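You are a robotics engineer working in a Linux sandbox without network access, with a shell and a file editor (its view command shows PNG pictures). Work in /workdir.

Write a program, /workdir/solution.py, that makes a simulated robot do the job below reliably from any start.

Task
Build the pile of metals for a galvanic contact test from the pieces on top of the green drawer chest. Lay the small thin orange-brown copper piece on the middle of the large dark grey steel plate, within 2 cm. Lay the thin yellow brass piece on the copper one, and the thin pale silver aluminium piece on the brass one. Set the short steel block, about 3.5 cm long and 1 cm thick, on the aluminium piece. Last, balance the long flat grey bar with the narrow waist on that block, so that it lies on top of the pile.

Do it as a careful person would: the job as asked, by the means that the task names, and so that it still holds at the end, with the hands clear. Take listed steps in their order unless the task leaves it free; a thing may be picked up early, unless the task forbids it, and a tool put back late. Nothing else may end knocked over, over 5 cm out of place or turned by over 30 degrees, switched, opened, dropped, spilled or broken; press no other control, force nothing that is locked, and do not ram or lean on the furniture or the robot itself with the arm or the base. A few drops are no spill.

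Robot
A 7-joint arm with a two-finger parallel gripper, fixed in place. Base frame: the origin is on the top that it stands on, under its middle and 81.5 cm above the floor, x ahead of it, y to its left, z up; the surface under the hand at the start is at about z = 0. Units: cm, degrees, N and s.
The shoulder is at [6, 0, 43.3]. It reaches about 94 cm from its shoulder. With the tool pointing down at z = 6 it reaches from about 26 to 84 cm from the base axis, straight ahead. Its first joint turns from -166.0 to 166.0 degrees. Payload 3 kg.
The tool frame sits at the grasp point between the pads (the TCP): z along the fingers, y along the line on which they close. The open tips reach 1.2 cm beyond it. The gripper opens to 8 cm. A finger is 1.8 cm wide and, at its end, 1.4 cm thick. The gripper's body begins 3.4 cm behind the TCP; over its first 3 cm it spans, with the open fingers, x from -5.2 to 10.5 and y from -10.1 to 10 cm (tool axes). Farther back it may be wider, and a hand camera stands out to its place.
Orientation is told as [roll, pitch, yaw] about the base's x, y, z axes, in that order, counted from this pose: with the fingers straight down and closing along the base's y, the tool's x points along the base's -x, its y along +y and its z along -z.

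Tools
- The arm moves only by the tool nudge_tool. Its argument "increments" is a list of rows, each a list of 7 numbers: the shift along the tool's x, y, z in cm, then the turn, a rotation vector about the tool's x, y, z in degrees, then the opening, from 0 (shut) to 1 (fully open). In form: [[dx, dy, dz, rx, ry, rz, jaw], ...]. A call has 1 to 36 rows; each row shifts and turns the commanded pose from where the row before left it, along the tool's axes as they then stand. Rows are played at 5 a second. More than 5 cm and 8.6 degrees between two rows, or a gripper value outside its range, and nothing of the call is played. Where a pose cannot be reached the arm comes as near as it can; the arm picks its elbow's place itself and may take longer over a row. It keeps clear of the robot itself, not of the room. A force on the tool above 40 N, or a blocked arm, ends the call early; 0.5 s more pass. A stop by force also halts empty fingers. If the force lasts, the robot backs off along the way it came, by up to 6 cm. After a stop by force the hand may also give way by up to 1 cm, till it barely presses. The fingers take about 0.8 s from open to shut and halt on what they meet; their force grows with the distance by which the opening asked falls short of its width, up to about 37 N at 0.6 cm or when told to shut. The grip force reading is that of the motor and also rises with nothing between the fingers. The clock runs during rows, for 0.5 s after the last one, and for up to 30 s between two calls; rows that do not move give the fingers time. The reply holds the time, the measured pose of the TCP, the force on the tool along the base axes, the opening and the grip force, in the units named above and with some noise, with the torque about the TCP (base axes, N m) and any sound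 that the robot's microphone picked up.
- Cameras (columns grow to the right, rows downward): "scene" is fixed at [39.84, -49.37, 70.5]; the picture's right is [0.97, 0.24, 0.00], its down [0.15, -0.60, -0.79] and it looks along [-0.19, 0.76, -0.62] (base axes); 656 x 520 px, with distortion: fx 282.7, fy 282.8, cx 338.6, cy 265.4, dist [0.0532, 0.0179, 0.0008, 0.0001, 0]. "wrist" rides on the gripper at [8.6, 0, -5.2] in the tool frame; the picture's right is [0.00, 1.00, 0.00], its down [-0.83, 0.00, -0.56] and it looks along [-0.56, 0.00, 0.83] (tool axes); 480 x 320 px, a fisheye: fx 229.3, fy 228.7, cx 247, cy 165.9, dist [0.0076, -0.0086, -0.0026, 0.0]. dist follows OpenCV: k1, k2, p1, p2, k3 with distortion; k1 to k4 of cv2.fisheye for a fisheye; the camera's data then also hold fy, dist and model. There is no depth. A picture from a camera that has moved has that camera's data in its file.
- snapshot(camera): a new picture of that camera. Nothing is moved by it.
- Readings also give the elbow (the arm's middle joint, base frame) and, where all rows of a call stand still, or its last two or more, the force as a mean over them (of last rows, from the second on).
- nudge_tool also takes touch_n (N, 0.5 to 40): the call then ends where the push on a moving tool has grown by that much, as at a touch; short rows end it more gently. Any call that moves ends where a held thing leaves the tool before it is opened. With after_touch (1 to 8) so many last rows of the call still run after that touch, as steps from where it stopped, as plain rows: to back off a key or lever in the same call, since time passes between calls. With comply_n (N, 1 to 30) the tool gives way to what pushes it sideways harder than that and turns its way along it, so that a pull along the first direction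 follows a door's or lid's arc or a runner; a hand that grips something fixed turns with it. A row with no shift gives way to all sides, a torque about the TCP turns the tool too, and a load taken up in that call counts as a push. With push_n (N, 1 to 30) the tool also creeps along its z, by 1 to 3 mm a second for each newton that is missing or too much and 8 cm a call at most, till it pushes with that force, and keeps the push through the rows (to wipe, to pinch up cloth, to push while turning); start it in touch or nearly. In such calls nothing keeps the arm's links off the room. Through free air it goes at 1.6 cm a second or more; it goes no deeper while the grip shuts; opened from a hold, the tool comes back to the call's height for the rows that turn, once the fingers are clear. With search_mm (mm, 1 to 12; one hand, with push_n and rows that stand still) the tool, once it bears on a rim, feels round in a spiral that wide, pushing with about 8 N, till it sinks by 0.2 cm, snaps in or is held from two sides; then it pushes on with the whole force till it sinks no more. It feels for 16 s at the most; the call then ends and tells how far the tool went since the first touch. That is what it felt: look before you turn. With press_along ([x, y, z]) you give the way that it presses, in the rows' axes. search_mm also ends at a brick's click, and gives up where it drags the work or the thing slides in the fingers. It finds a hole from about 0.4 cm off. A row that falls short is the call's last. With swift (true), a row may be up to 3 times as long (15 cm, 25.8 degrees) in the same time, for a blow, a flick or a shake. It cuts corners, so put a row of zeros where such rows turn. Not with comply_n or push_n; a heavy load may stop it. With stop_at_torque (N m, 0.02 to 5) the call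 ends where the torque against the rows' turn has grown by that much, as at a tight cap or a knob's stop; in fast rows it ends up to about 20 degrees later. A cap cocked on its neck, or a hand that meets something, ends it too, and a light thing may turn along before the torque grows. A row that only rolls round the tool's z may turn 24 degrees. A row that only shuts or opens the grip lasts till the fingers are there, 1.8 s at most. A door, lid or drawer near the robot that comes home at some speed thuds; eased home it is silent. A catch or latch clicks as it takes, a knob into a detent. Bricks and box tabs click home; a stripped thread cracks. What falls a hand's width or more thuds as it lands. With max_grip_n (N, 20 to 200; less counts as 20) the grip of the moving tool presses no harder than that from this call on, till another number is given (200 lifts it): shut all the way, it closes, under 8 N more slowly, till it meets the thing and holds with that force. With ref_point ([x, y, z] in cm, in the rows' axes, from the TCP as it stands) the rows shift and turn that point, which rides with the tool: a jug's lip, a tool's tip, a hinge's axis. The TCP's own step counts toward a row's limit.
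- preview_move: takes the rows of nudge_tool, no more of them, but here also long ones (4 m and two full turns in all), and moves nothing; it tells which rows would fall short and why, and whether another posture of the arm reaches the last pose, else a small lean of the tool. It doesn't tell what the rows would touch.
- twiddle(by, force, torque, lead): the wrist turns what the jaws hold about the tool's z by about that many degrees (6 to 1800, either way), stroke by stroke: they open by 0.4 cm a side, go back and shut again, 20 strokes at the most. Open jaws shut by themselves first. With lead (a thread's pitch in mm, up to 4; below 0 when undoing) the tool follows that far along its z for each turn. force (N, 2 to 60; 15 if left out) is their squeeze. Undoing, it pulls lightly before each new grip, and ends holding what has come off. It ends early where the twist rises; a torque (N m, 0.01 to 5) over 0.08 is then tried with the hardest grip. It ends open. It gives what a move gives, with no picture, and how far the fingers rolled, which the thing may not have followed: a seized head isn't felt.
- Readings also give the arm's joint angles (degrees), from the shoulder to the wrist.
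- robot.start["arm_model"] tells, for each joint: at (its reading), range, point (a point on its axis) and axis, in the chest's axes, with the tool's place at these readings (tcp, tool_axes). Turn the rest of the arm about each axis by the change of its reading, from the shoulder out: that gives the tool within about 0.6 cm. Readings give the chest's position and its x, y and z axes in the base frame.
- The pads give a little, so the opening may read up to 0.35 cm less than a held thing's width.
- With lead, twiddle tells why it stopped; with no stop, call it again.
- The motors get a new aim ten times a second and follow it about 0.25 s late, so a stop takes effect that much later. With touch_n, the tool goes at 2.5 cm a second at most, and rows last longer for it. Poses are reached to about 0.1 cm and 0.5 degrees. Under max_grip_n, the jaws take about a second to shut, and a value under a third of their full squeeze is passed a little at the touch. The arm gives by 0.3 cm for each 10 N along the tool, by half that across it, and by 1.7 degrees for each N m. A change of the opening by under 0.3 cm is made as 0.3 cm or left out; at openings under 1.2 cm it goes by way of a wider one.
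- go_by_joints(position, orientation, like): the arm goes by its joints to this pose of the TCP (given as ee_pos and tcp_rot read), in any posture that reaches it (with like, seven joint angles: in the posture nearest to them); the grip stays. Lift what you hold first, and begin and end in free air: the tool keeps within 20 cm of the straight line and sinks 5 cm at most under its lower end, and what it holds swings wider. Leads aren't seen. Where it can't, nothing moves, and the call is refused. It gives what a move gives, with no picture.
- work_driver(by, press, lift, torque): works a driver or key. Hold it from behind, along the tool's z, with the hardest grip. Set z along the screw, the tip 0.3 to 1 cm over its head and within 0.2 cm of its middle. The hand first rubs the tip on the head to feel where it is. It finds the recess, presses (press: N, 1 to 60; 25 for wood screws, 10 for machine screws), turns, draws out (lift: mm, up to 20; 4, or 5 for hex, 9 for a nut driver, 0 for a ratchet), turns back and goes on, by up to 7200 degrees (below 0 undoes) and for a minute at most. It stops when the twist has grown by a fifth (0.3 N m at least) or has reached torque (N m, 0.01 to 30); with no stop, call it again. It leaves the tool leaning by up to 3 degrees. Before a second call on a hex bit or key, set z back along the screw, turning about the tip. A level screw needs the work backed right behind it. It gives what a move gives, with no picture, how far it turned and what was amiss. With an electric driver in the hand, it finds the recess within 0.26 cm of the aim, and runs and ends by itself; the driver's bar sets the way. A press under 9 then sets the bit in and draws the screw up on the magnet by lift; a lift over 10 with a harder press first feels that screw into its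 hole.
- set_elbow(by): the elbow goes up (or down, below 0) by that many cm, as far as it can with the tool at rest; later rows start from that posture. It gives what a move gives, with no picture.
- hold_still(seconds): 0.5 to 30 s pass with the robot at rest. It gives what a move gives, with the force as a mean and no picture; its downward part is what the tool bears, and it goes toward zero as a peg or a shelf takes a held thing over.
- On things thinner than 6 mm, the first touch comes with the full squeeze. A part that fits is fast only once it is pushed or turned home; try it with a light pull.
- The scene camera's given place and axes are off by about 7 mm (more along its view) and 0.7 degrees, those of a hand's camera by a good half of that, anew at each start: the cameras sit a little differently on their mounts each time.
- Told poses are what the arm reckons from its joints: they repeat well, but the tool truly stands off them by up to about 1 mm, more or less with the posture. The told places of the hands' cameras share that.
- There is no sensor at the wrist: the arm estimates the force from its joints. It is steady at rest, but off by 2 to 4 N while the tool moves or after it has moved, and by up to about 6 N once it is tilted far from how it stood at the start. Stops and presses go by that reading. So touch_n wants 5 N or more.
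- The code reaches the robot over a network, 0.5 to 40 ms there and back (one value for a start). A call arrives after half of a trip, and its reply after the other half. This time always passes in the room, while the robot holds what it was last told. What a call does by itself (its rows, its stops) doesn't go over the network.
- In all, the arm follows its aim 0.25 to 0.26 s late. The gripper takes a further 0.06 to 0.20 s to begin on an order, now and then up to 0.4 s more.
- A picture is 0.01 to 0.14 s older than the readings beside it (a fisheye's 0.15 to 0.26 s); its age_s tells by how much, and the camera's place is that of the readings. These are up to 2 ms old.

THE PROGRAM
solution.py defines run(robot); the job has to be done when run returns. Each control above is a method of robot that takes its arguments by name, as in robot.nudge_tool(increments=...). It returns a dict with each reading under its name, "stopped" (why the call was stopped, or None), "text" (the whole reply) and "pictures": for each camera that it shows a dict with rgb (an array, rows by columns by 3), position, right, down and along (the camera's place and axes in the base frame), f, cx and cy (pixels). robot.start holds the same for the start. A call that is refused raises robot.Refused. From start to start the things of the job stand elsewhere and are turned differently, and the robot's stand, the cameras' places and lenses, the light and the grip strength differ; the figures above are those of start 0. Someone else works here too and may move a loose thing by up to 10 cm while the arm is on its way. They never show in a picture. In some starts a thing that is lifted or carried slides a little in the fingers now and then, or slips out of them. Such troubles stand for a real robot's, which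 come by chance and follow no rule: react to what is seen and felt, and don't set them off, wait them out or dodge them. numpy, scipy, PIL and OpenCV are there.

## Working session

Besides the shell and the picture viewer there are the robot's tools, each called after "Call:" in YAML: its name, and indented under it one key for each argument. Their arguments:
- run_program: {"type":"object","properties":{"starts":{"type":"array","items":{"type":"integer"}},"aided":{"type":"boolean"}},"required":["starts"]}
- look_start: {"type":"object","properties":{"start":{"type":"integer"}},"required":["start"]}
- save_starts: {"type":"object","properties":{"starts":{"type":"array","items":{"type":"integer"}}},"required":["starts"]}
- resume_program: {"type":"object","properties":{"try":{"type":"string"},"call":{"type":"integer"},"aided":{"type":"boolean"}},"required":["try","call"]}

Start 0 reads:
clock: 0.0
ee_pos: [21.16, 36.62, 21.8]
tcp_rot: [0.0, 0.0, 0.0]
contact_force: [0.0, 0.0, 0.0]
wrist_torque: [0.0, 0.0, 0.0]
width: 7.99
grip_force: 0.1
joint angles: [67.4, 0.5, 0.1, 157.0, 0.0, 22.4, 67.5]
elbow: [9.3, 7.89, 74.8]
chest position: [0.01, 0.01, 43.31]
chest axes: [[1.0, 0.0004, 0.0], [-0.0004, 1.0, 0.0], [0.0, 0.0, 1.0]]
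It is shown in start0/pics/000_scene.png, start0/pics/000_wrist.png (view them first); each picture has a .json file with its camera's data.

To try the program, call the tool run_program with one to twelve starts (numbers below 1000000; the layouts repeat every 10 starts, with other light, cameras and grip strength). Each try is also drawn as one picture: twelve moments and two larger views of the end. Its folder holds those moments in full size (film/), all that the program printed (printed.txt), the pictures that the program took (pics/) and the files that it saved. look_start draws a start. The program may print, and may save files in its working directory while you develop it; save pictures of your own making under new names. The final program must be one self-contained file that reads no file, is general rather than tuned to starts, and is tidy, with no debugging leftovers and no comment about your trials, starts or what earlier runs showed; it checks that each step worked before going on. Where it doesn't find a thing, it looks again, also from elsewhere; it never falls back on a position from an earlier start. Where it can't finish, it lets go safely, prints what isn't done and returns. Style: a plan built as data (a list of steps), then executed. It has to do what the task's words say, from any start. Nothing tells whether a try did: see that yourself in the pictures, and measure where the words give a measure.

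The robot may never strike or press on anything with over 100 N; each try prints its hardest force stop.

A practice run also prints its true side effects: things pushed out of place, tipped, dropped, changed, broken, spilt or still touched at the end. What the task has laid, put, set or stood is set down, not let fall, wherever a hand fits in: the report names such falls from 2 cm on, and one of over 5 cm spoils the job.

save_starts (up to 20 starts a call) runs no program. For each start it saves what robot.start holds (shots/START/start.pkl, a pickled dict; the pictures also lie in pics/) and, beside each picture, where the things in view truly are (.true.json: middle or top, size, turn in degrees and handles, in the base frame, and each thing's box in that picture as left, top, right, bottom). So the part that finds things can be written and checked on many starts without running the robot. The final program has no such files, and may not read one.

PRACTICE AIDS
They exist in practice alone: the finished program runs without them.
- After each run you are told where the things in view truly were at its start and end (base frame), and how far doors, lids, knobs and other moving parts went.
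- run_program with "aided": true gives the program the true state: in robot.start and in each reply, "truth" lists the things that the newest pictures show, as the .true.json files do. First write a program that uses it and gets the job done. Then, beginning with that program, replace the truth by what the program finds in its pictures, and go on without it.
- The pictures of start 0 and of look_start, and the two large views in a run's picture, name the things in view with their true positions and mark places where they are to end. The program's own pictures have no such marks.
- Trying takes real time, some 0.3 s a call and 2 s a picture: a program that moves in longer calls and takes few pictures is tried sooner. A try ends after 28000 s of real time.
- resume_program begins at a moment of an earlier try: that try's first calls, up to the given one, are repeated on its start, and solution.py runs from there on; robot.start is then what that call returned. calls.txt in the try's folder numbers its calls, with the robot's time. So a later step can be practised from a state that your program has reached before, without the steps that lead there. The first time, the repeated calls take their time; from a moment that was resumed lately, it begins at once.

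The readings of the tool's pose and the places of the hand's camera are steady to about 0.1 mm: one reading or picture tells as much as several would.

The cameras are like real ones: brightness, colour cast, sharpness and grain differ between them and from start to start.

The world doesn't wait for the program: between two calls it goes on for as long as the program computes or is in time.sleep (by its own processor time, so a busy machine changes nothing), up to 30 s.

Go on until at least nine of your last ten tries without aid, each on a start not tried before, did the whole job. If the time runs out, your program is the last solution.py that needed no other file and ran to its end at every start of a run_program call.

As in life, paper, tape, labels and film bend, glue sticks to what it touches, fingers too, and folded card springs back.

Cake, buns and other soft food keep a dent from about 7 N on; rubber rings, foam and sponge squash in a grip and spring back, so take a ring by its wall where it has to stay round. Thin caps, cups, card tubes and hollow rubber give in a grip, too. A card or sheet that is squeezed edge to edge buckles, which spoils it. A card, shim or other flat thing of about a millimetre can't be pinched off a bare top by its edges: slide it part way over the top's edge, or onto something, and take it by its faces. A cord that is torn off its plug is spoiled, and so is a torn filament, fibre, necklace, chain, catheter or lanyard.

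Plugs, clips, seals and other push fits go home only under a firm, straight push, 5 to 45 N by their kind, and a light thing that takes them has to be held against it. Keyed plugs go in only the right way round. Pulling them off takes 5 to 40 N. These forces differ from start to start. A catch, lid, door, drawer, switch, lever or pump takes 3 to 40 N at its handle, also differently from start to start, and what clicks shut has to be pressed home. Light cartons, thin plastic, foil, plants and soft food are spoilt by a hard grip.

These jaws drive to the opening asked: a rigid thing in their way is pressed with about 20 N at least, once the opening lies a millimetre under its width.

```bash
cd /workdir; ls -laR . | head -50; cat start0/pics/*.json; nproc; free -g; python3 -c "import sys, numpy, scipy, cv2, PIL; print(sys.version, numpy.__version__, scipy.__version__, cv2.__version__, PIL.__version__)"; pip list 2>/dev/null
```

```text
.:
total 16
drwxr-xr-x  4 agent agent 4096 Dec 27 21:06 .
drwxr-xr-x 22 root  root  4096 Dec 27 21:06 ..
drwxr-xr-x  2 agent agent 4096 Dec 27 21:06 pics
drwxr-xr-x  3 agent agent 4096 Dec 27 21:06 start0

./pics:
total 8
drwxr-xr-x 2 agent agent 4096 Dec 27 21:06 .
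drwxr-xr-x 4 agent agent 4096 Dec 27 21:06 ..

./start0:
total 12
drwxr-xr-x 3 agent agent 4096 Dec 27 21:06 .
drwxr-xr-x 4 agent agent 4096 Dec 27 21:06 ..
drwxr-xr-x 2 agent agent 4096 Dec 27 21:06 pics

./start0/pics:
total 760
drwxr-xr-x 2 agent agent   4096 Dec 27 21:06 .
drwxr-xr-x 3 agent agent   4096 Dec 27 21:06 ..
-rw-r--r-- 1 agent agent    271 Jan  1  1970 000_scene.json
-rw-r--r-- 1 agent agent 543007 Jan  1  1970 000_scene.png
-rw-r--r-- 1 agent agent    264 Jan  1  1970 000_wrist.json
-rw-r--r-- 1 agent agent 215369 Jan  1  1970 000_wrist.png
{"position": [39.84, -49.37, 70.5], "right": [0.9703, 0.2419, 0.0], "down": [0.1492, -0.5986, -0.7871], "along": [-0.1904, 0.7637, -0.6169], "f": 282.7, "cx": 338.6, "cy": 265.4, "fy": 282.8, "dist": [0.0532, 0.0179, 0.0008, 0.0001, 0], "model": "radial", "age_s": 0.049}{"position": [12.57, 36.55, 26.96], "right": [-0.0015, 1.0, 0.0015], "down": [0.8272, 0.0005, 0.562], "along": [0.562, 0.0021, -0.8271], "f": 229.3, "cx": 247.0, "cy": 165.9, "fy": 228.7, "dist": [0.0076, -0.0086, -0.0026, 0.0], "model": "fisheye", "age_s": 0.211}2
               total        used        free      shared  buff/cache   available
Mem:               3           0           3           0           0           3
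Swap:              0           0           0
3.13.15 (main, Aug  5 2026, 12:25:43) [GCC 15.3.0] 2.3.5 1.16.1 4.12.0 12.3.0
```

View /workdir/start0/pics/000_scene.png

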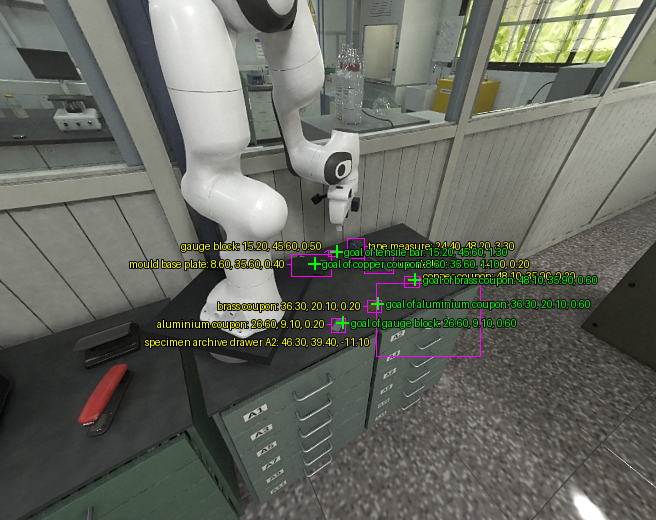

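View /workdir/start0/pics/000_wrist.png

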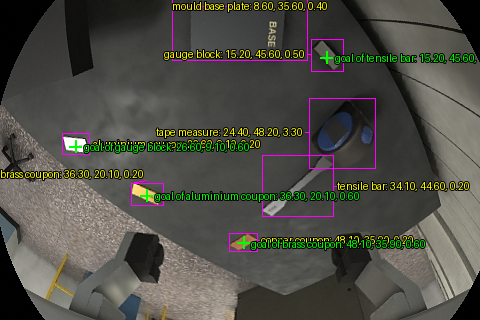

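Call:
save_starts:
  starts: [0,1,2,3,4,5,6,7,8,9,10,11,12,13,14,15,16,17,18,19]

```text
shots/0: start.pkl, pics/000_scene.true.json, pics/000_wrist.true.json
shots/1: start.pkl, pics/000_scene.true.json, pics/000_wrist.true.json
start 2: the simulator could not run this start; take another
shots/3: start.pkl, pics/000_scene.true.json, pics/000_wrist.true.json
shots/4: start.pkl, pics/000_scene.true.json, pics/000_wrist.true.json
shots/5: start.pkl, pics/000_scene.true.json, pics/000_wrist.true.json
shots/6: start.pkl, pics/000_scene.true.json, pics/000_wrist.true.json
shots/7: start.pkl, pics/000_scene.true.json, pics/000_wrist.true.json
shots/8: start.pkl, pics/000_scene.true.json, pics/000_wrist.true.json
shots/9: start.pkl, pics/000_scene.true.json, pics/000_wrist.true.json
shots/10: start.pkl, pics/000_scene.true.json, pics/000_wrist.true.json
shots/11: start.pkl, pics/000_scene.true.json, pics/000_wrist.true.json
start 12: the simulator could not run this start; take another
shots/13: start.pkl, pics/000_scene.true.json, pics/000_wrist.true.json
shots/14: start.pkl, pics/000_scene.true.json, pics/000_wrist.true.json
shots/15: start.pkl, pics/000_scene.true.json, pics/000_wrist.true.json
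shots/16: start.pkl, pics/000_scene.true.json, pics/000_wrist.true.json
shots/17: start.pkl, pics/000_scene.true.json, pics/000_wrist.true.json
shots/18: start.pkl, pics/000_scene.true.json, pics/000_wrist.true.json
shots/19: start.pkl, pics/000_scene.true.json, pics/000_wrist.true.json
```

```bash
cd /workdir; ls -R shots/0; cat shots/0/pics/*.true.json; python3 -c "
import pickle
d=pickle.load(open('shots/0/start.pkl','rb'))
for k,v in d.items():
    if k=='pictures':
        for c,p in v.items():
            print(c,{a:(b if a!='rgb' else b.shape) for a,b in p.items()})
    else: print(k,':',v)
"
```

```text
shots/0:
pics
start.pkl

shots/0/pics:
000_scene.json
000_scene.png
000_scene.true.json
000_wrist.json
000_wrist.png
000_wrist.true.json
{"time_s": 0.0, "things": [{"name": "copper coupon", "centre": [48.1, 35.9, 0.2], "size": [5.0, 2.5, 0.3], "yaw": -45.0, "tilt": 0, "foot_top_z": [0.0, 0.3], "box": [404, 276, 419, 287]}, {"name": "mould base plate", "centre": [8.6, 35.6, 0.4], "size": [14.0, 10.0, 0.8], "yaw": -3.0, "tilt": 0, "foot_top_z": [0.0, 0.8], "box": [291, 254, 331, 276]}, {"name": "brass coupon", "centre": [36.3, 20.1, 0.2], "size": [5.0, 2.5, 0.3], "yaw": -119.0, "tilt": 0, "foot_top_z": [0.0, 0.3], "box": [367, 300, 381, 312]}, {"name": "aluminium coupon", "centre": [26.6, 9.1, 0.2], "size": [5.0, 2.5, 0.3], "yaw": -99.0, "tilt": 0, "foot_top_z": [0.0, 0.3], "box": [331, 318, 345, 332]}, {"name": "gauge block", "centre": [15.2, 45.6, 0.5], "size": [3.5, 1.4, 1.0], "yaw": 49.0, "tilt": 0, "foot_top_z": [0.0, 1.0], "box": [328, 250, 337, 256]}, {"name": "tensile bar", "centre": [34.1, 44.6, 0.2], "size": [15.0, 2.2, 0.4], "yaw": 142.0, "tilt": 0, "foot_top_z": [0.0, 0.4], "box": [364, 252, 393, 273]}, {"name": "tape measure", "centre": [24.4, 48.2, 3.3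], "size": [7.2, 3.2, 6.7], "yaw": 144.0, "tilt": 1, "foot_top_z": [0.0, 6.7], "box": [347, 238, 364, 258]}, {"name": "specimen archive drawer A2", "centre": [46.3, 39.4, -11.1], "handles": [[59.4, 26.3, -8.8]], "moves": "slides", "axis": [0.71, -0.71, 0.0], "now": 0.0, "shut_open": [0.0, 33.5], "box": [376, 283, 480, 356]}]}{"time_s": 0.0, "things": [{"name": "copper coupon", "centre": [48.1, 35.9, 0.2], "size": [5.0, 2.5, 0.3], "yaw": -45.0, "tilt": 0, "foot_top_z": [0.0, 0.3], "box": [229, 233, 257, 251]}, {"name": "mould base plate", "centre": [8.6, 35.6, 0.4], "size": [14.0, 10.0, 0.8], "yaw": -3.0, "tilt": 0, "foot_top_z": [0.0, 0.8], "box": [172, -62, 307, 60]}, {"name": "brass coupon", "centre": [36.3, 20.1, 0.2], "size": [5.0, 2.5, 0.3], "yaw": -119.0, "tilt": 0, "foot_top_z": [0.0, 0.3], "box": [131, 183, 163, 205]}, {"name": "aluminium coupon", "centre": [26.6, 9.1, 0.2], "size": [5.0, 2.5, 0.3], "yaw": -99.0, "tilt": 0, "foot_top_z": [0.0, 0.3], "box": [62, 133, 89, 154]}, {"name": "gauge block", "centre": [15.2, 45.6, 0.5], "size": [3.5, 1.4, 1.0], "yaw": 49.0, "tilt": 0, "foot_top_z": [0.0, 1.0], "box": [311, 39, 343, 71]}, {"name": "tensile bar", "centre": [34.1, 44.6, 0.2], "size": [15.0, 2.2, 0.4], "yaw": 142.0, "tilt": 0, "foot_top_z": [0.0, 0.4], "box": [262, 155, 333, 216]}, {"name": "tape measure", "centre": [24.4, 48.2, 3.3], "size": [7.2, 3.2, 6.7], "yaw": 144.0, "tilt": 1, "foot_top_z": [0.0, 6.7], "box": [309, 98, 375, 168]}, {"name": "specimen archive drawer A2", "centre": [46.3, 39.4, -11.1], "handles": [[59.4, 26.3, -8.8]], "moves": "slides", "axis": [0.71, -0.71, 0.0], "now": 0.0, "shut_open": [0.0, 33.5]}]}stopped : None
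text : clock: 0.0
ee_pos: [21.16, 36.62, 21.8]
tcp_rot: [0.0, 0.0, 0.0]
contact_force: [0.0, 0.0, 0.0]
wrist_torque: [0.0, 0.0, 0.0]
width: 7.99
grip_force: 0.1
joint angles: [67.4, 0.5, 0.1, 157.0, 0.0, 22.4, 67.5]
elbow: [9.3, 7.89, 74.8]
chest position: [0.01, 0.01, 43.31]
chest axes: [[1.0, 0.0004, 0.0], [-0.0004, 1.0, 0.0], [0.0, 0.0, 1.0]]
clock : 0.0
ee_pos : [21.16, 36.62, 21.8]
tcp_rot : [0.0, 0.0, 0.0]
contact_force : [0.0, 0.0, 0.0]
wrist_torque : [0.0, 0.0, 0.0]
width : 7.99
grip_force : 0.1
joint angles : [67.4, 0.5, 0.1, 157.0, 0.0, 22.4, 67.5]
elbow : [9.3, 7.89, 74.8]
chest position : [0.01, 0.01, 43.31]
chest axes : [[1.0, 0.0004, 0.0], [-0.0004, 1.0, 0.0], [0.0, 0.0, 1.0]]
scene {'position': array([ 39.84, -49.37,  70.5 ]), 'right': array([0.9703, 0.2419, 0.    ]), 'down': array([ 0.1492, -0.5986, -0.7871]), 'along': array([-0.1904,  0.7637, -0.6169]), 'f': 282.7, 'cx': 338.6, 'cy': 265.4, 'fy': 282.8, 'dist': array([0.0532, 0.0179, 0.0008, 0.0001, 0.    ]), 'model': 'radial', 'age_s': 0.049, 'rgb': (520, 656, 3)}
wrist {'position': array([12.57, 36.55, 26.96]), 'right': array([-0.0015,  1.    ,  0.0015]), 'down': array([8.272e-01, 5.000e-04, 5.620e-01]), 'along': array([ 0.562 ,  0.0021, -0.8271]), 'f': 229.3, 'cx': 247.0, 'cy': 165.9, 'fy': 228.7, 'dist': array([ 0.0076, -0.0086, -0.0026,  0.    ]), 'model': 'fisheye', 'age_s': 0.211, 'rgb': (320, 480, 3)}
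arm_model : {'at': [67.41, 0.5, 0.09, 157.05, 0.0, 22.44, 67.49], 'range': [[-164.0, 164.0], [-99.0, 99.0], [-164.0, 164.0], [6.0, 174.0], [-164.0, 164.0], [-33.0, 179.0], [-209.0, 119.0]], 'point': [[6.0, 0.0, 0.0], [6.0, 0.0, 0.0], [6.11, 0.25, 31.6], [9.26, 7.88, 31.53], [17.79, 28.47, -0.81], [17.79, 28.47, -0.81], [21.16, 36.6, -11.5]], 'axis': [[0.0, 0.0, 1.0], [-0.9233, 0.3841, 0.0], [0.0033, 0.008, 1.0], [-0.9239, 0.3827, 0.0], [0.1461, 0.3529, -0.9242], [-0.9239, 0.3827, 0.0], [0.0001, 0.0003, -1.0]], 'slides': [False, False, False, False, False, False, False], 'tcp': [21.16, 36.61, -21.5], 'tool_axes': [[-1.0, -0.0001, -0.0001], [-0.0002, 1.0, 0.0003], [0.0001, 0.0003, -1.0]]}
```

```bash
cd /workdir; python3 -c "
import pickle,json,glob,os
for s in sorted(map(int,os.listdir('shots'))):
    d=pickle.load(open(f'shots/{s}/start.pkl','rb'))
    print('==',s,d['ee_pos'],d['tcp_rot'],d['joint angles'],d['chest position'],'scene',d['pictures']['scene']['position'],d['pictures']['scene']['f'],d['pictures']['scene']['rgb'].shape,'wrist',d['pictures']['wrist']['position'],d['pictures']['wrist']['f'],d['pictures']['wrist']['rgb'].shape, d['pictures']['wrist']['model'])
    th={}
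    for c in ('scene','wrist'):
        for t in json.load(open(f'shots/{s}/pics/000_{c}.true.json'))['things']:
            th.setdefault(t['name'],[t,''])[1]+=c[0]
    for n,(t,c) in th.items(): print('   ',n,t['centre'],t.get('size'),t.get('yaw'),t.get('foot_top_z'),c)
"
```

```text
== 0 [21.16, 36.62, 21.8] [0.0, 0.0, 0.0] [67.4, 0.5, 0.1, 157.0, 0.0, 22.4, 67.5] [0.01, 0.01, 43.31] scene [ 39.84 -49.37  70.5 ] 282.7 (520, 656, 3) wrist [12.57 36.55 26.96] 229.3 (320, 480, 3) fisheye
    copper coupon [48.1, 35.9, 0.2] [5.0, 2.5, 0.3] -45.0 [0.0, 0.3] sw
    mould base plate [8.6, 35.6, 0.4] [14.0, 10.0, 0.8] -3.0 [0.0, 0.8] sw
    brass coupon [36.3, 20.1, 0.2] [5.0, 2.5, 0.3] -119.0 [0.0, 0.3] sw
    aluminium coupon [26.6, 9.1, 0.2] [5.0, 2.5, 0.3] -99.0 [0.0, 0.3] sw
    gauge block [15.2, 45.6, 0.5] [3.5, 1.4, 1.0] 49.0 [0.0, 1.0] sw
    tensile bar [34.1, 44.6, 0.2] [15.0, 2.2, 0.4] 142.0 [0.0, 0.4] sw
    tape measure [24.4, 48.2, 3.3] [7.2, 3.2, 6.7] 144.0 [0.0, 6.7] sw
    specimen archive drawer A2 [46.3, 39.4, -11.1] None None None sw
== 1 [55.55, -7.01, 22.96] [0.0, 0.0, 0.0] [-6.8, 11.9, -1.2, 137.5, 0.5, 30.5, -8.4] [-0.0, -0.01, 43.29] scene [ 40.18 -49.35  54.54] 254.9 (520, 656, 3) wrist [46.88 -6.95 28.08] 229.3 (320, 480, 3) fisheye
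    copper coupon [34.4, -8.3, 0.2] [5.0, 2.5, 0.3] -90.0 [0.0, 0.3] sw
    mould base plate [52.5, 16.8, 0.4] [14.0, 10.0, 0.8] 171.0 [0.0, 0.8] sw
    brass coupon [46.0, -8.8, 0.2] [5.0, 2.5, 0.3] -146.0 [0.0, 0.3] sw
    aluminium coupon [35.7, 12.1, 0.2] [5.0, 2.5, 0.3] -32.0 [0.0, 0.3] sw
    gauge block [25.7, -5.1, 0.5] [3.5, 1.4, 1.0] 143.0 [0.0, 1.0] sw
    tensile bar [63.4, -7.8, 0.2] [15.0, 2.2, 0.4] -46.0 [0.0, 0.4] sw
    tape measure [72.6, -12.7, 3.3] [7.2, 3.2, 6.7] -43.0 [0.0, 6.7] sw
    specimen archive drawer A2 [60.6, -4.9, -11.1] None None None sw
== 3 [48.39, 3.58, 25.8] [0.0, -0.1, 0.0] [4.0, -2.4, 0.8, 151.6, 0.1, 30.7, 4.7] [0.01, 0.01, 43.31] scene [  5.19 -49.35  54.56] 323.3 (520, 656, 3) wrist [39.67  3.56 30.95] 229.3 (320, 480, 3) fisheye
    copper coupon [45.7, -10.3, 0.2] [5.0, 2.5, 0.3] -90.0 [0.0, 0.3] sw
    mould base plate [29.6, 9.7, 0.4] [14.0, 10.0, 0.8] -17.0 [0.0, 0.8] sw
    brass coupon [30.1, -9.2, 0.2] [5.0, 2.5, 0.3] -75.0 [0.0, 0.3] sw
    aluminium coupon [27.6, -1.6, 0.2] [5.0, 2.5, 0.3] 3.0 [0.0, 0.3] sw
    gauge block [49.8, 24.8, 0.5] [3.5, 1.4, 1.0] 45.0 [0.0, 1.0] sw
    tensile bar [60.9, 18.6, 0.2] [15.0, 2.2, 0.4] 37.0 [0.0, 0.4] sw
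    tape measure [67.0, 27.0, 3.3] [7.2, 3.2, 6.7] 39.0 [0.0, 6.7] sw
    specimen archive drawer A2 [60.6, 0.1, -11.1] None None None sw
    steel coupon [46.5, -5.9, -12.5] [5.0, 2.5, 0.3] 80.0 [-12.7, -12.4] sw
== 4 [35.25, -32.3, 24.58] [0.0, 0.0, 0.0] [-47.1, 1.0, -0.7, 149.8, 0.0, 29.2, -47.8] [-0.0, -0.01, 43.28] scene [  5.58 -49.59  54.59] 322.3 (520, 656, 3) wrist [ 26.62 -32.37  29.74] 229.3 (320, 480, 3) fisheye
    copper coupon [37.6, -11.2, 0.2] [5.0, 2.5, 0.3] -90.0 [0.0, 0.3] sw
    mould base plate [43.6, 20.9, 0.4] [14.0, 10.0, 0.8] -147.0 [0.0, 0.8] sw
    brass coupon [29.0, -15.6, 0.2] [5.0, 2.5, 0.3] 134.0 [0.0, 0.3] sw
    aluminium coupon [26.9, -1.6, 0.2] [5.0, 2.5, 0.3] 146.0 [0.0, 0.3] sw
    gauge block [27.0, 22.1, 0.5] [3.5, 1.4, 1.0] -166.0 [0.0, 1.0] sw
    tensile bar [51.5, -4.9, 0.2] [15.0, 2.2, 0.4] 161.0 [0.0, 0.4] sw
    tape measure [41.1, -4.7, 3.3] [7.2, 3.2, 6.7] 164.0 [0.0, 6.7] sw
== 5 [17.37, 43.49, 22.84] [0.1, -0.1, 0.1] [74.5, 5.5, 0.8, 147.4, -0.3, 26.9, 75.5] [-0.0, 0.01, 43.29] scene [39.79 49.99 54.21] 246.2 (520, 656, 3) wrist [ 8.65 43.41 28.02] 229.3 (320, 480, 3) fisheye
    copper coupon [59.2, 49.4, 0.2] [5.0, 2.5, 0.3] -45.0 [0.0, 0.3] sw
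    mould base plate [32.1, 45.7, 0.4] [14.0, 10.0, 0.8] 90.0 [0.0, 0.8] sw
    brass coupon [24.1, 17.5, 0.2] [5.0, 2.5, 0.3] -96.0 [0.0, 0.3] sw
    aluminium coupon [21.6, 38.1, 0.2] [5.0, 2.5, 0.3] 32.0 [0.0, 0.3] sw
    gauge block [10.6, 19.9, 0.5] [3.5, 1.4, 1.0] -131.0 [0.0, 1.0] sw
    tensile bar [39.4, 61.7, 0.2] [15.0, 2.2, 0.4] 163.0 [0.0, 0.4] sw
    tape measure [29.0, 61.6, 3.3] [7.2, 3.2, 6.7] 166.0 [0.0, 6.7] sw
    specimen archive drawer A2 [46.3, 39.4, -11.1] None None None sw
== 6 [39.65, -24.71, 28.65] [0.0, 0.0, 0.0] [-36.0, -7.8, -0.3, 152.2, 0.0, 35.6, -36.2] [-0.02, 0.0, 43.29] scene [  5.67 -64.69  54.66] 262.7 (520, 656, 3) wrist [ 31.09 -24.66  33.81] 229.3 (320, 480, 3) fisheye
    copper coupon [74.2, -8.8, 0.2] [5.0, 2.5, 0.3] -90.0 [0.0, 0.3] sw
    mould base plate [50.7, -11.0, 0.4] [14.0, 10.0, 0.8] -1.0 [0.0, 0.8] sw
    brass coupon [25.7, 2.4, 0.2] [5.0, 2.5, 0.3] -34.0 [0.0, 0.3] sw
    aluminium coupon [27.6, 8.4, 0.2] [5.0, 2.5, 0.3] 9.0 [0.0, 0.3] sw
    gauge block [35.4, 1.8, 0.5] [3.5, 1.4, 1.0] 17.0 [0.0, 1.0] sw
    tensile bar [73.1, 13.6, 0.2] [15.0, 2.2, 0.4] 57.0 [0.0, 0.4] sw
== 7 [31.02, -39.55, 22.23] [0.0, 0.0, 0.1] [-57.7, 8.9, 0.0, 143.8, 0.0, 27.3, -57.8] [0.0, -0.0, 43.3] scene [ 40.14 -64.63  54.29] 265.1 (520, 656, 3) wrist [ 22.31 -39.6   27.37] 229.3 (320, 480, 3) fisheye
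    copper coupon [50.6, -56.1, 0.2] [5.0, 2.5, 0.3] -135.0 [0.0, 0.3] sw
    mould base plate [40.7, -20.8, 0.4] [14.0, 10.0, 0.8] 142.0 [0.0, 0.8] sw
    brass coupon [5.2, -21.8, 0.2] [5.0, 2.5, 0.3] -145.0 [0.0, 0.3] sw
    aluminium coupon [14.7, -34.6, 0.2] [5.0, 2.5, 0.3] -140.0 [0.0, 0.3] sw
    gauge block [33.7, -32.0, 0.5] [3.5, 1.4, 1.0] 169.0 [0.0, 1.0] sw
    tensile bar [54.8, -40.3, 0.2] [15.0, 2.2, 0.4] 147.0 [0.0, 0.4] sw
    tape measure [44.8, -37.6, 3.3] [7.2, 3.2, 6.7] 150.0 [0.0, 6.7] sw
    specimen archive drawer A2 [39.4, -46.3, -11.1] None None None sw
== 8 [5.29, 33.19, 21.49] [0.0, 0.0, 0.0] [65.1, -8.6, 29.7, 168.2, 12.7, 19.7, 82.5] [-0.01, -0.02, 43.3] scene [39.76 49.85 54.24] 245.7 (520, 656, 3) wrist [-3.33 33.26 26.64] 229.3 (320, 480, 3) fisheye
    copper coupon [59.0, 45.2, 0.2] [5.0, 2.5, 0.3] -45.0 [0.0, 0.3] sw
    mould base plate [23.5, 39.0, 0.4] [14.0, 10.0, 0.8] -146.0 [0.0, 0.8] sw
    brass coupon [43.0, 25.7, 0.2] [5.0, 2.5, 0.3] -173.0 [0.0, 0.3] sw
    aluminium coupon [27.8, 3.6, 0.2] [5.0, 2.5, 0.3] -92.0 [0.0, 0.3] sw
    gauge block [34.7, 26.9, 0.5] [3.5, 1.4, 1.0] 176.0 [0.0, 1.0] sw
    tensile bar [44.4, 64.7, 0.2] [15.0, 2.2, 0.4] -2.0 [0.0, 0.4] sw
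    wiring sheet [-23.6, 56.0, 31.9] None None None sw
    specimen archive drawer A1 [11.5, 4.6, -11.1] None None None sw
== 9 [41.63, -16.39, 22.95] [0.0, 0.0, 0.0] [-24.6, -2.2, -0.1, 157.8, 0.0, 24.4, -24.7] [0.01, -0.03, 43.29] scene [  5.39 -64.63  54.38] 278.0 (520, 656, 3) wrist [ 33.08 -16.38  28.12] 229.3 (320, 480, 3) fisheye
    copper coupon [39.9, -61.4, 0.2] [5.0, 2.5, 0.3] -135.0 [0.0, 0.3] sw
    mould base plate [30.9, -47.0, 0.4] [14.0, 10.0, 0.8] 171.0 [0.0, 0.8] sw
    brass coupon [30.8, -24.2, 0.2] [5.0, 2.5, 0.3] -166.0 [0.0, 0.3] sw
    aluminium coupon [15.1, -18.8, 0.2] [5.0, 2.5, 0.3] -21.0 [0.0, 0.3] sw
    gauge block [24.3, -6.9, 0.5] [3.5, 1.4, 1.0] 75.0 [0.0, 1.0] sw
    tensile bar [38.0, -31.4, 0.2] [15.0, 2.2, 0.4] -178.0 [0.0, 0.4] sw
    tape measure [28.2, -34.8, 3.3] [7.2, 3.2, 6.7] -176.0 [0.0, 6.7] sw
== 10 [30.07, 32.57, 21.01] [0.1, -0.1, 0.2] [53.5, 3.1, 0.1, 155.5, -0.1, 21.3, 53.4] [-0.0, 0.02, 43.29] scene [ 39.78 -49.18  70.59] 263.9 (520, 656, 3) wrist [21.35 32.55 26.16] 229.3 (320, 480, 3) fisheye
    copper coupon [48.1, 35.9, 0.2] [5.0, 2.5, 0.3] -45.0 [0.0, 0.3] sw
    mould base plate [8.6, 35.6, 0.4] [14.0, 10.0, 0.8] -3.0 [0.0, 0.8] sw
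    brass coupon [36.3, 20.1, 0.2] [5.0, 2.5, 0.3] -119.0 [0.0, 0.3] sw
    aluminium coupon [26.6, 9.1, 0.2] [5.0, 2.5, 0.3] -99.0 [0.0, 0.3] sw
    gauge block [15.2, 45.6, 0.5] [3.5, 1.4, 1.0] 49.0 [0.0, 1.0] sw
    tensile bar [34.1, 44.6, 0.2] [15.0, 2.2, 0.4] 142.0 [0.0, 0.4] sw
    tape measure [24.4, 48.2, 3.3] [7.2, 3.2, 6.7] 144.0 [0.0, 6.7] sw
    specimen archive drawer A2 [46.3, 39.4, -11.1] None None None sw
== 11 [27.91, 18.58, 23.94] [0.0, 0.0, 0.1] [79.0, -29.5, -52.7, 173.5, -44.7, 33.8, 69.5] [0.02, -0.0, 43.29] scene [  5.25 -49.29  54.7 ] 314.5 (520, 656, 3) wrist [19.2  18.56 29.11] 229.3 (320, 480, 3) fisheye
    copper coupon [34.4, -8.3, 0.2] [5.0, 2.5, 0.3] -90.0 [0.0, 0.3] sw
    mould base plate [52.5, 16.8, 0.4] [14.0, 10.0, 0.8] 171.0 [0.0, 0.8] sw
    brass coupon [46.0, -8.8, 0.2] [5.0, 2.5, 0.3] -146.0 [0.0, 0.3] sw
    aluminium coupon [35.7, 12.1, 0.2] [5.0, 2.5, 0.3] -32.0 [0.0, 0.3] sw
    gauge block [25.7, -5.1, 0.5] [3.5, 1.4, 1.0] 143.0 [0.0, 1.0] sw
    tensile bar [63.4, -7.8, 0.2] [15.0, 2.2, 0.4] -46.0 [0.0, 0.4] sw
== 13 [44.03, 12.95, 29.39] [0.0, 0.0, -0.1] [16.5, -11.5, 2.4, 154.7, 0.8, 36.8, 18.3] [-0.01, -0.0, 43.32] scene [  5.52 -64.59  70.53] 311.5 (520, 656, 3) wrist [35.45 12.97 34.58] 229.3 (320, 480, 3) fisheye
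    copper coupon [45.7, -10.3, 0.2] [5.0, 2.5, 0.3] -90.0 [0.0, 0.3] sw
    mould base plate [29.6, 9.7, 0.4] [14.0, 10.0, 0.8] -17.0 [0.0, 0.8] sw
    brass coupon [30.1, -9.2, 0.2] [5.0, 2.5, 0.3] -75.0 [0.0, 0.3] sw
    aluminium coupon [27.6, -1.6, 0.2] [5.0, 2.5, 0.3] 3.0 [0.0, 0.3] sw
    gauge block [49.8, 24.8, 0.5] [3.5, 1.4, 1.0] 45.0 [0.0, 1.0] sw
    tensile bar [60.9, 18.6, 0.2] [15.0, 2.2, 0.4] 37.0 [0.0, 0.4] sw
    tape measure [67.0, 27.0, 3.3] [7.2, 3.2, 6.7] 39.0 [0.0, 6.7] sw
== 14 [55.37, 8.42, 22.41] [-0.1, 0.0, 0.0] [9.4, 12.7, 0.3, 137.5, -0.3, 29.8, 9.9] [0.0, -0.01, 43.3] scene [  5.12 -64.56  70.32] 245.4 (520, 656, 3) wrist [46.72  8.51 27.55] 229.3 (320, 480, 3) fisheye
    copper coupon [37.6, -11.2, 0.2] [5.0, 2.5, 0.3] -90.0 [0.0, 0.3] sw
    mould base plate [43.6, 20.9, 0.4] [14.0, 10.0, 0.8] -147.0 [0.0, 0.8] sw
    brass coupon [29.0, -15.6, 0.2] [5.0, 2.5, 0.3] 134.0 [0.0, 0.3] sw
    aluminium coupon [26.9, -1.6, 0.2] [5.0, 2.5, 0.3] 146.0 [0.0, 0.3] sw
    gauge block [27.0, 22.1, 0.5] [3.5, 1.4, 1.0] -166.0 [0.0, 1.0] sw
    tensile bar [51.5, -4.9, 0.2] [15.0, 2.2, 0.4] 161.0 [0.0, 0.4] sw
    tape measure [41.1, -4.7, 3.3] [7.2, 3.2, 6.7] 164.0 [0.0, 6.7] sw
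    specimen archive drawer A2 [60.6, -4.8, -11.1] None None None sw
== 15 [21.39, 47.38, 25.91] [0.0, 0.0, 0.0] [72.5, 7.6, -0.5, 137.7, 0.2, 34.6, 71.9] [0.01, -0.02, 43.31] scene [39.78 49.96 54.22] 246.9 (520, 656, 3) wrist [12.83 47.32 31.09] 229.3 (320, 480, 3) fisheye
    copper coupon [59.3, 49.4, 0.2] [5.0, 2.5, 0.3] -45.0 [0.0, 0.3] sw
    mould base plate [32.1, 45.7, 0.4] [14.0, 10.0, 0.8] 90.0 [0.0, 0.8] sw
    brass coupon [24.1, 17.5, 0.2] [5.0, 2.5, 0.3] -96.0 [0.0, 0.3] sw
    aluminium coupon [21.6, 38.1, 0.2] [5.0, 2.5, 0.3] 31.0 [0.0, 0.3] sw
    gauge block [10.6, 19.9, 0.5] [3.5, 1.4, 1.0] -131.0 [0.0, 1.0] sw
    tensile bar [39.4, 61.7, 0.2] [15.0, 2.2, 0.4] 163.0 [0.0, 0.4] sw
    tape measure [29.0, 61.6, 3.3] [7.2, 3.2, 6.7] 166.0 [0.0, 6.7] sw
== 16 [69.41, 1.44, 19.94] [0.0, 0.0, 0.0] [-4.8, 33.1, 6.4, 108.1, -5.6, 39.0, 4.9] [0.01, 0.01, 43.29] scene [ 22.37 -64.53  70.44] 309.9 (520, 656, 3) wrist [60.7   1.4  25.08] 229.3 (320, 480, 3) fisheye
    copper coupon [74.2, -8.8, 0.2] [5.0, 2.5, 0.3] -90.0 [0.0, 0.3] sw
    mould base plate [50.7, -11.0, 0.4] [14.0, 10.0, 0.8] -1.0 [0.0, 0.8] sw
    brass coupon [25.7, 2.4, 0.2] [5.0, 2.5, 0.3] -34.0 [0.0, 0.3] sw
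    aluminium coupon [27.6, 8.4, 0.2] [5.0, 2.5, 0.3] 9.0 [0.0, 0.3] sw
    gauge block [35.4, 1.8, 0.5] [3.5, 1.4, 1.0] 17.0 [0.0, 1.0] sw
    tensile bar [73.1, 13.6, 0.2] [15.0, 2.2, 0.4] 57.0 [0.0, 0.4] sw
    tape measure [75.8, 23.6, 3.3] [7.2, 3.2, 6.7] 59.0 [0.0, 6.7] sw
    specimen archive drawer A2 [60.6, -4.8, -11.1] None None None sw
    specimen archive drawer A4 [60.6, -4.8, -22.5] None None None sw
== 17 [45.17, -17.71, 26.75] [-0.1, 0.0, 0.1] [-23.4, -3.2, -0.9, 150.5, -0.2, 32.7, -24.3] [0.0, 0.01, 43.33] scene [  5.11 -64.37  70.33] 275.6 (520, 656, 3) wrist [ 36.55 -17.81  31.91] 229.3 (320, 480, 3) fisheye
    copper coupon [50.6, -56.1, 0.2] [5.0, 2.5, 0.3] -135.0 [0.0, 0.3] sw
    mould base plate [40.7, -20.8, 0.4] [14.0, 10.0, 0.8] 142.0 [0.0, 0.8] sw
    brass coupon [5.2, -21.8, 0.2] [5.0, 2.5, 0.3] -145.0 [0.0, 0.3] sw
    aluminium coupon [14.7, -34.6, 0.2] [5.0, 2.5, 0.3] -140.0 [0.0, 0.3] sw
    gauge block [33.7, -32.0, 0.5] [3.5, 1.4, 1.0] 169.0 [0.0, 1.0] sw
    tensile bar [54.8, -40.3, 0.2] [15.0, 2.2, 0.4] 147.0 [0.0, 0.4] sw
    tape measure [44.8, -37.6, 3.3] [7.2, 3.2, 6.7] 150.0 [0.0, 6.7] sw
    wiring sheet [56.0, 23.6, 31.9] None None None sw
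== 18 [16.76, 45.55, 19.15] [0.0, 0.0, 0.0] [76.8, 13.7, -0.1, 143.5, 0.1, 22.8, 76.6] [0.0, 0.01, 43.31] scene [ 39.66 -64.29  54.8 ] 254.6 (520, 656, 3) wrist [ 8.15 45.61 24.33] 229.3 (320, 480, 3) fisheye
    copper coupon [59.0, 45.2, 0.2] [5.0, 2.5, 0.3] -45.0 [0.0, 0.3] sw
    mould base plate [23.5, 39.0, 0.4] [14.0, 10.0, 0.8] -146.0 [0.0, 0.8] sw
    brass coupon [43.0, 25.8, 0.2] [5.0, 2.5, 0.3] -173.0 [0.0, 0.3] sw
    aluminium coupon [27.8, 3.6, 0.2] [5.0, 2.5, 0.3] -92.0 [0.0, 0.3] sw
    gauge block [34.7, 27.0, 0.5] [3.5, 1.4, 1.0] 176.0 [0.0, 1.0] sw
    tensile bar [44.3, 64.7, 0.2] [15.0, 2.2, 0.4] -2.0 [0.0, 0.4] sw
    specimen archive drawer A2 [46.3, 39.4, -11.1] None None None sw
== 19 [40.74, -23.54, 19.28] [0.0, 0.0, 0.0] [-34.2, 8.1, 0.1, 152.5, 0.0, 19.4, -34.1] [-0.0, -0.01, 43.29] scene [  5.57 -49.97  54.42] 262.4 (520, 656, 3) wrist [ 32.05 -23.5   24.43] 229.3 (320, 480, 3) fisheye
    copper coupon [39.9, -61.4, 0.2] [5.0, 2.5, 0.3] -135.0 [0.0, 0.3] sw
    mould base plate [30.9, -47.0, 0.4] [14.0, 10.0, 0.8] 171.0 [0.0, 0.8] sw
    brass coupon [30.8, -24.2, 0.2] [5.0, 2.5, 0.3] -165.0 [0.0, 0.3] sw
    aluminium coupon [15.1, -18.8, 0.2] [5.0, 2.5, 0.3] -21.0 [0.0, 0.3] sw
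    gauge block [24.3, -6.9, 0.5] [3.5, 1.4, 1.0] 75.0 [0.0, 1.0] sw
    tensile bar [38.0, -31.4, 0.2] [15.0, 2.2, 0.4] -178.0 [0.0, 0.4] sw
    tape measure [28.2, -34.8, 3.3] [7.2, 3.2, 6.7] -176.0 [0.0, 6.7] sw
    specimen archive drawer A2 [39.4, -46.3, -11.1] None None None sw
```

```bash
cd /workdir; mkdir -p view; python3 -c "
import pickle,os,cv2,numpy as np
S=[0,1,3,4,5,6,7,8,9,10,11,13,14,15,16,17,18,19]
for c in ('wrist','scene'):
  for part,ss in enumerate((S[:9],S[9:])):
    ims=[]
    for s in ss:
        d=pickle.load(open(f'shots/{s}/start.pkl','rb'))
        im=d['pictures'][c]['rgb'][:,:,::-1].copy()
        cv2.putText(im,str(s),(5,25),0,0.9,(0,255,255),2)
        ims.append(im)
    cv2.imwrite(f'view/{c}{part}.png',np.vstack([np.hstack(ims[i:i+3]) for i in (0,3,6)]))
"
```

```text
(no output)
```

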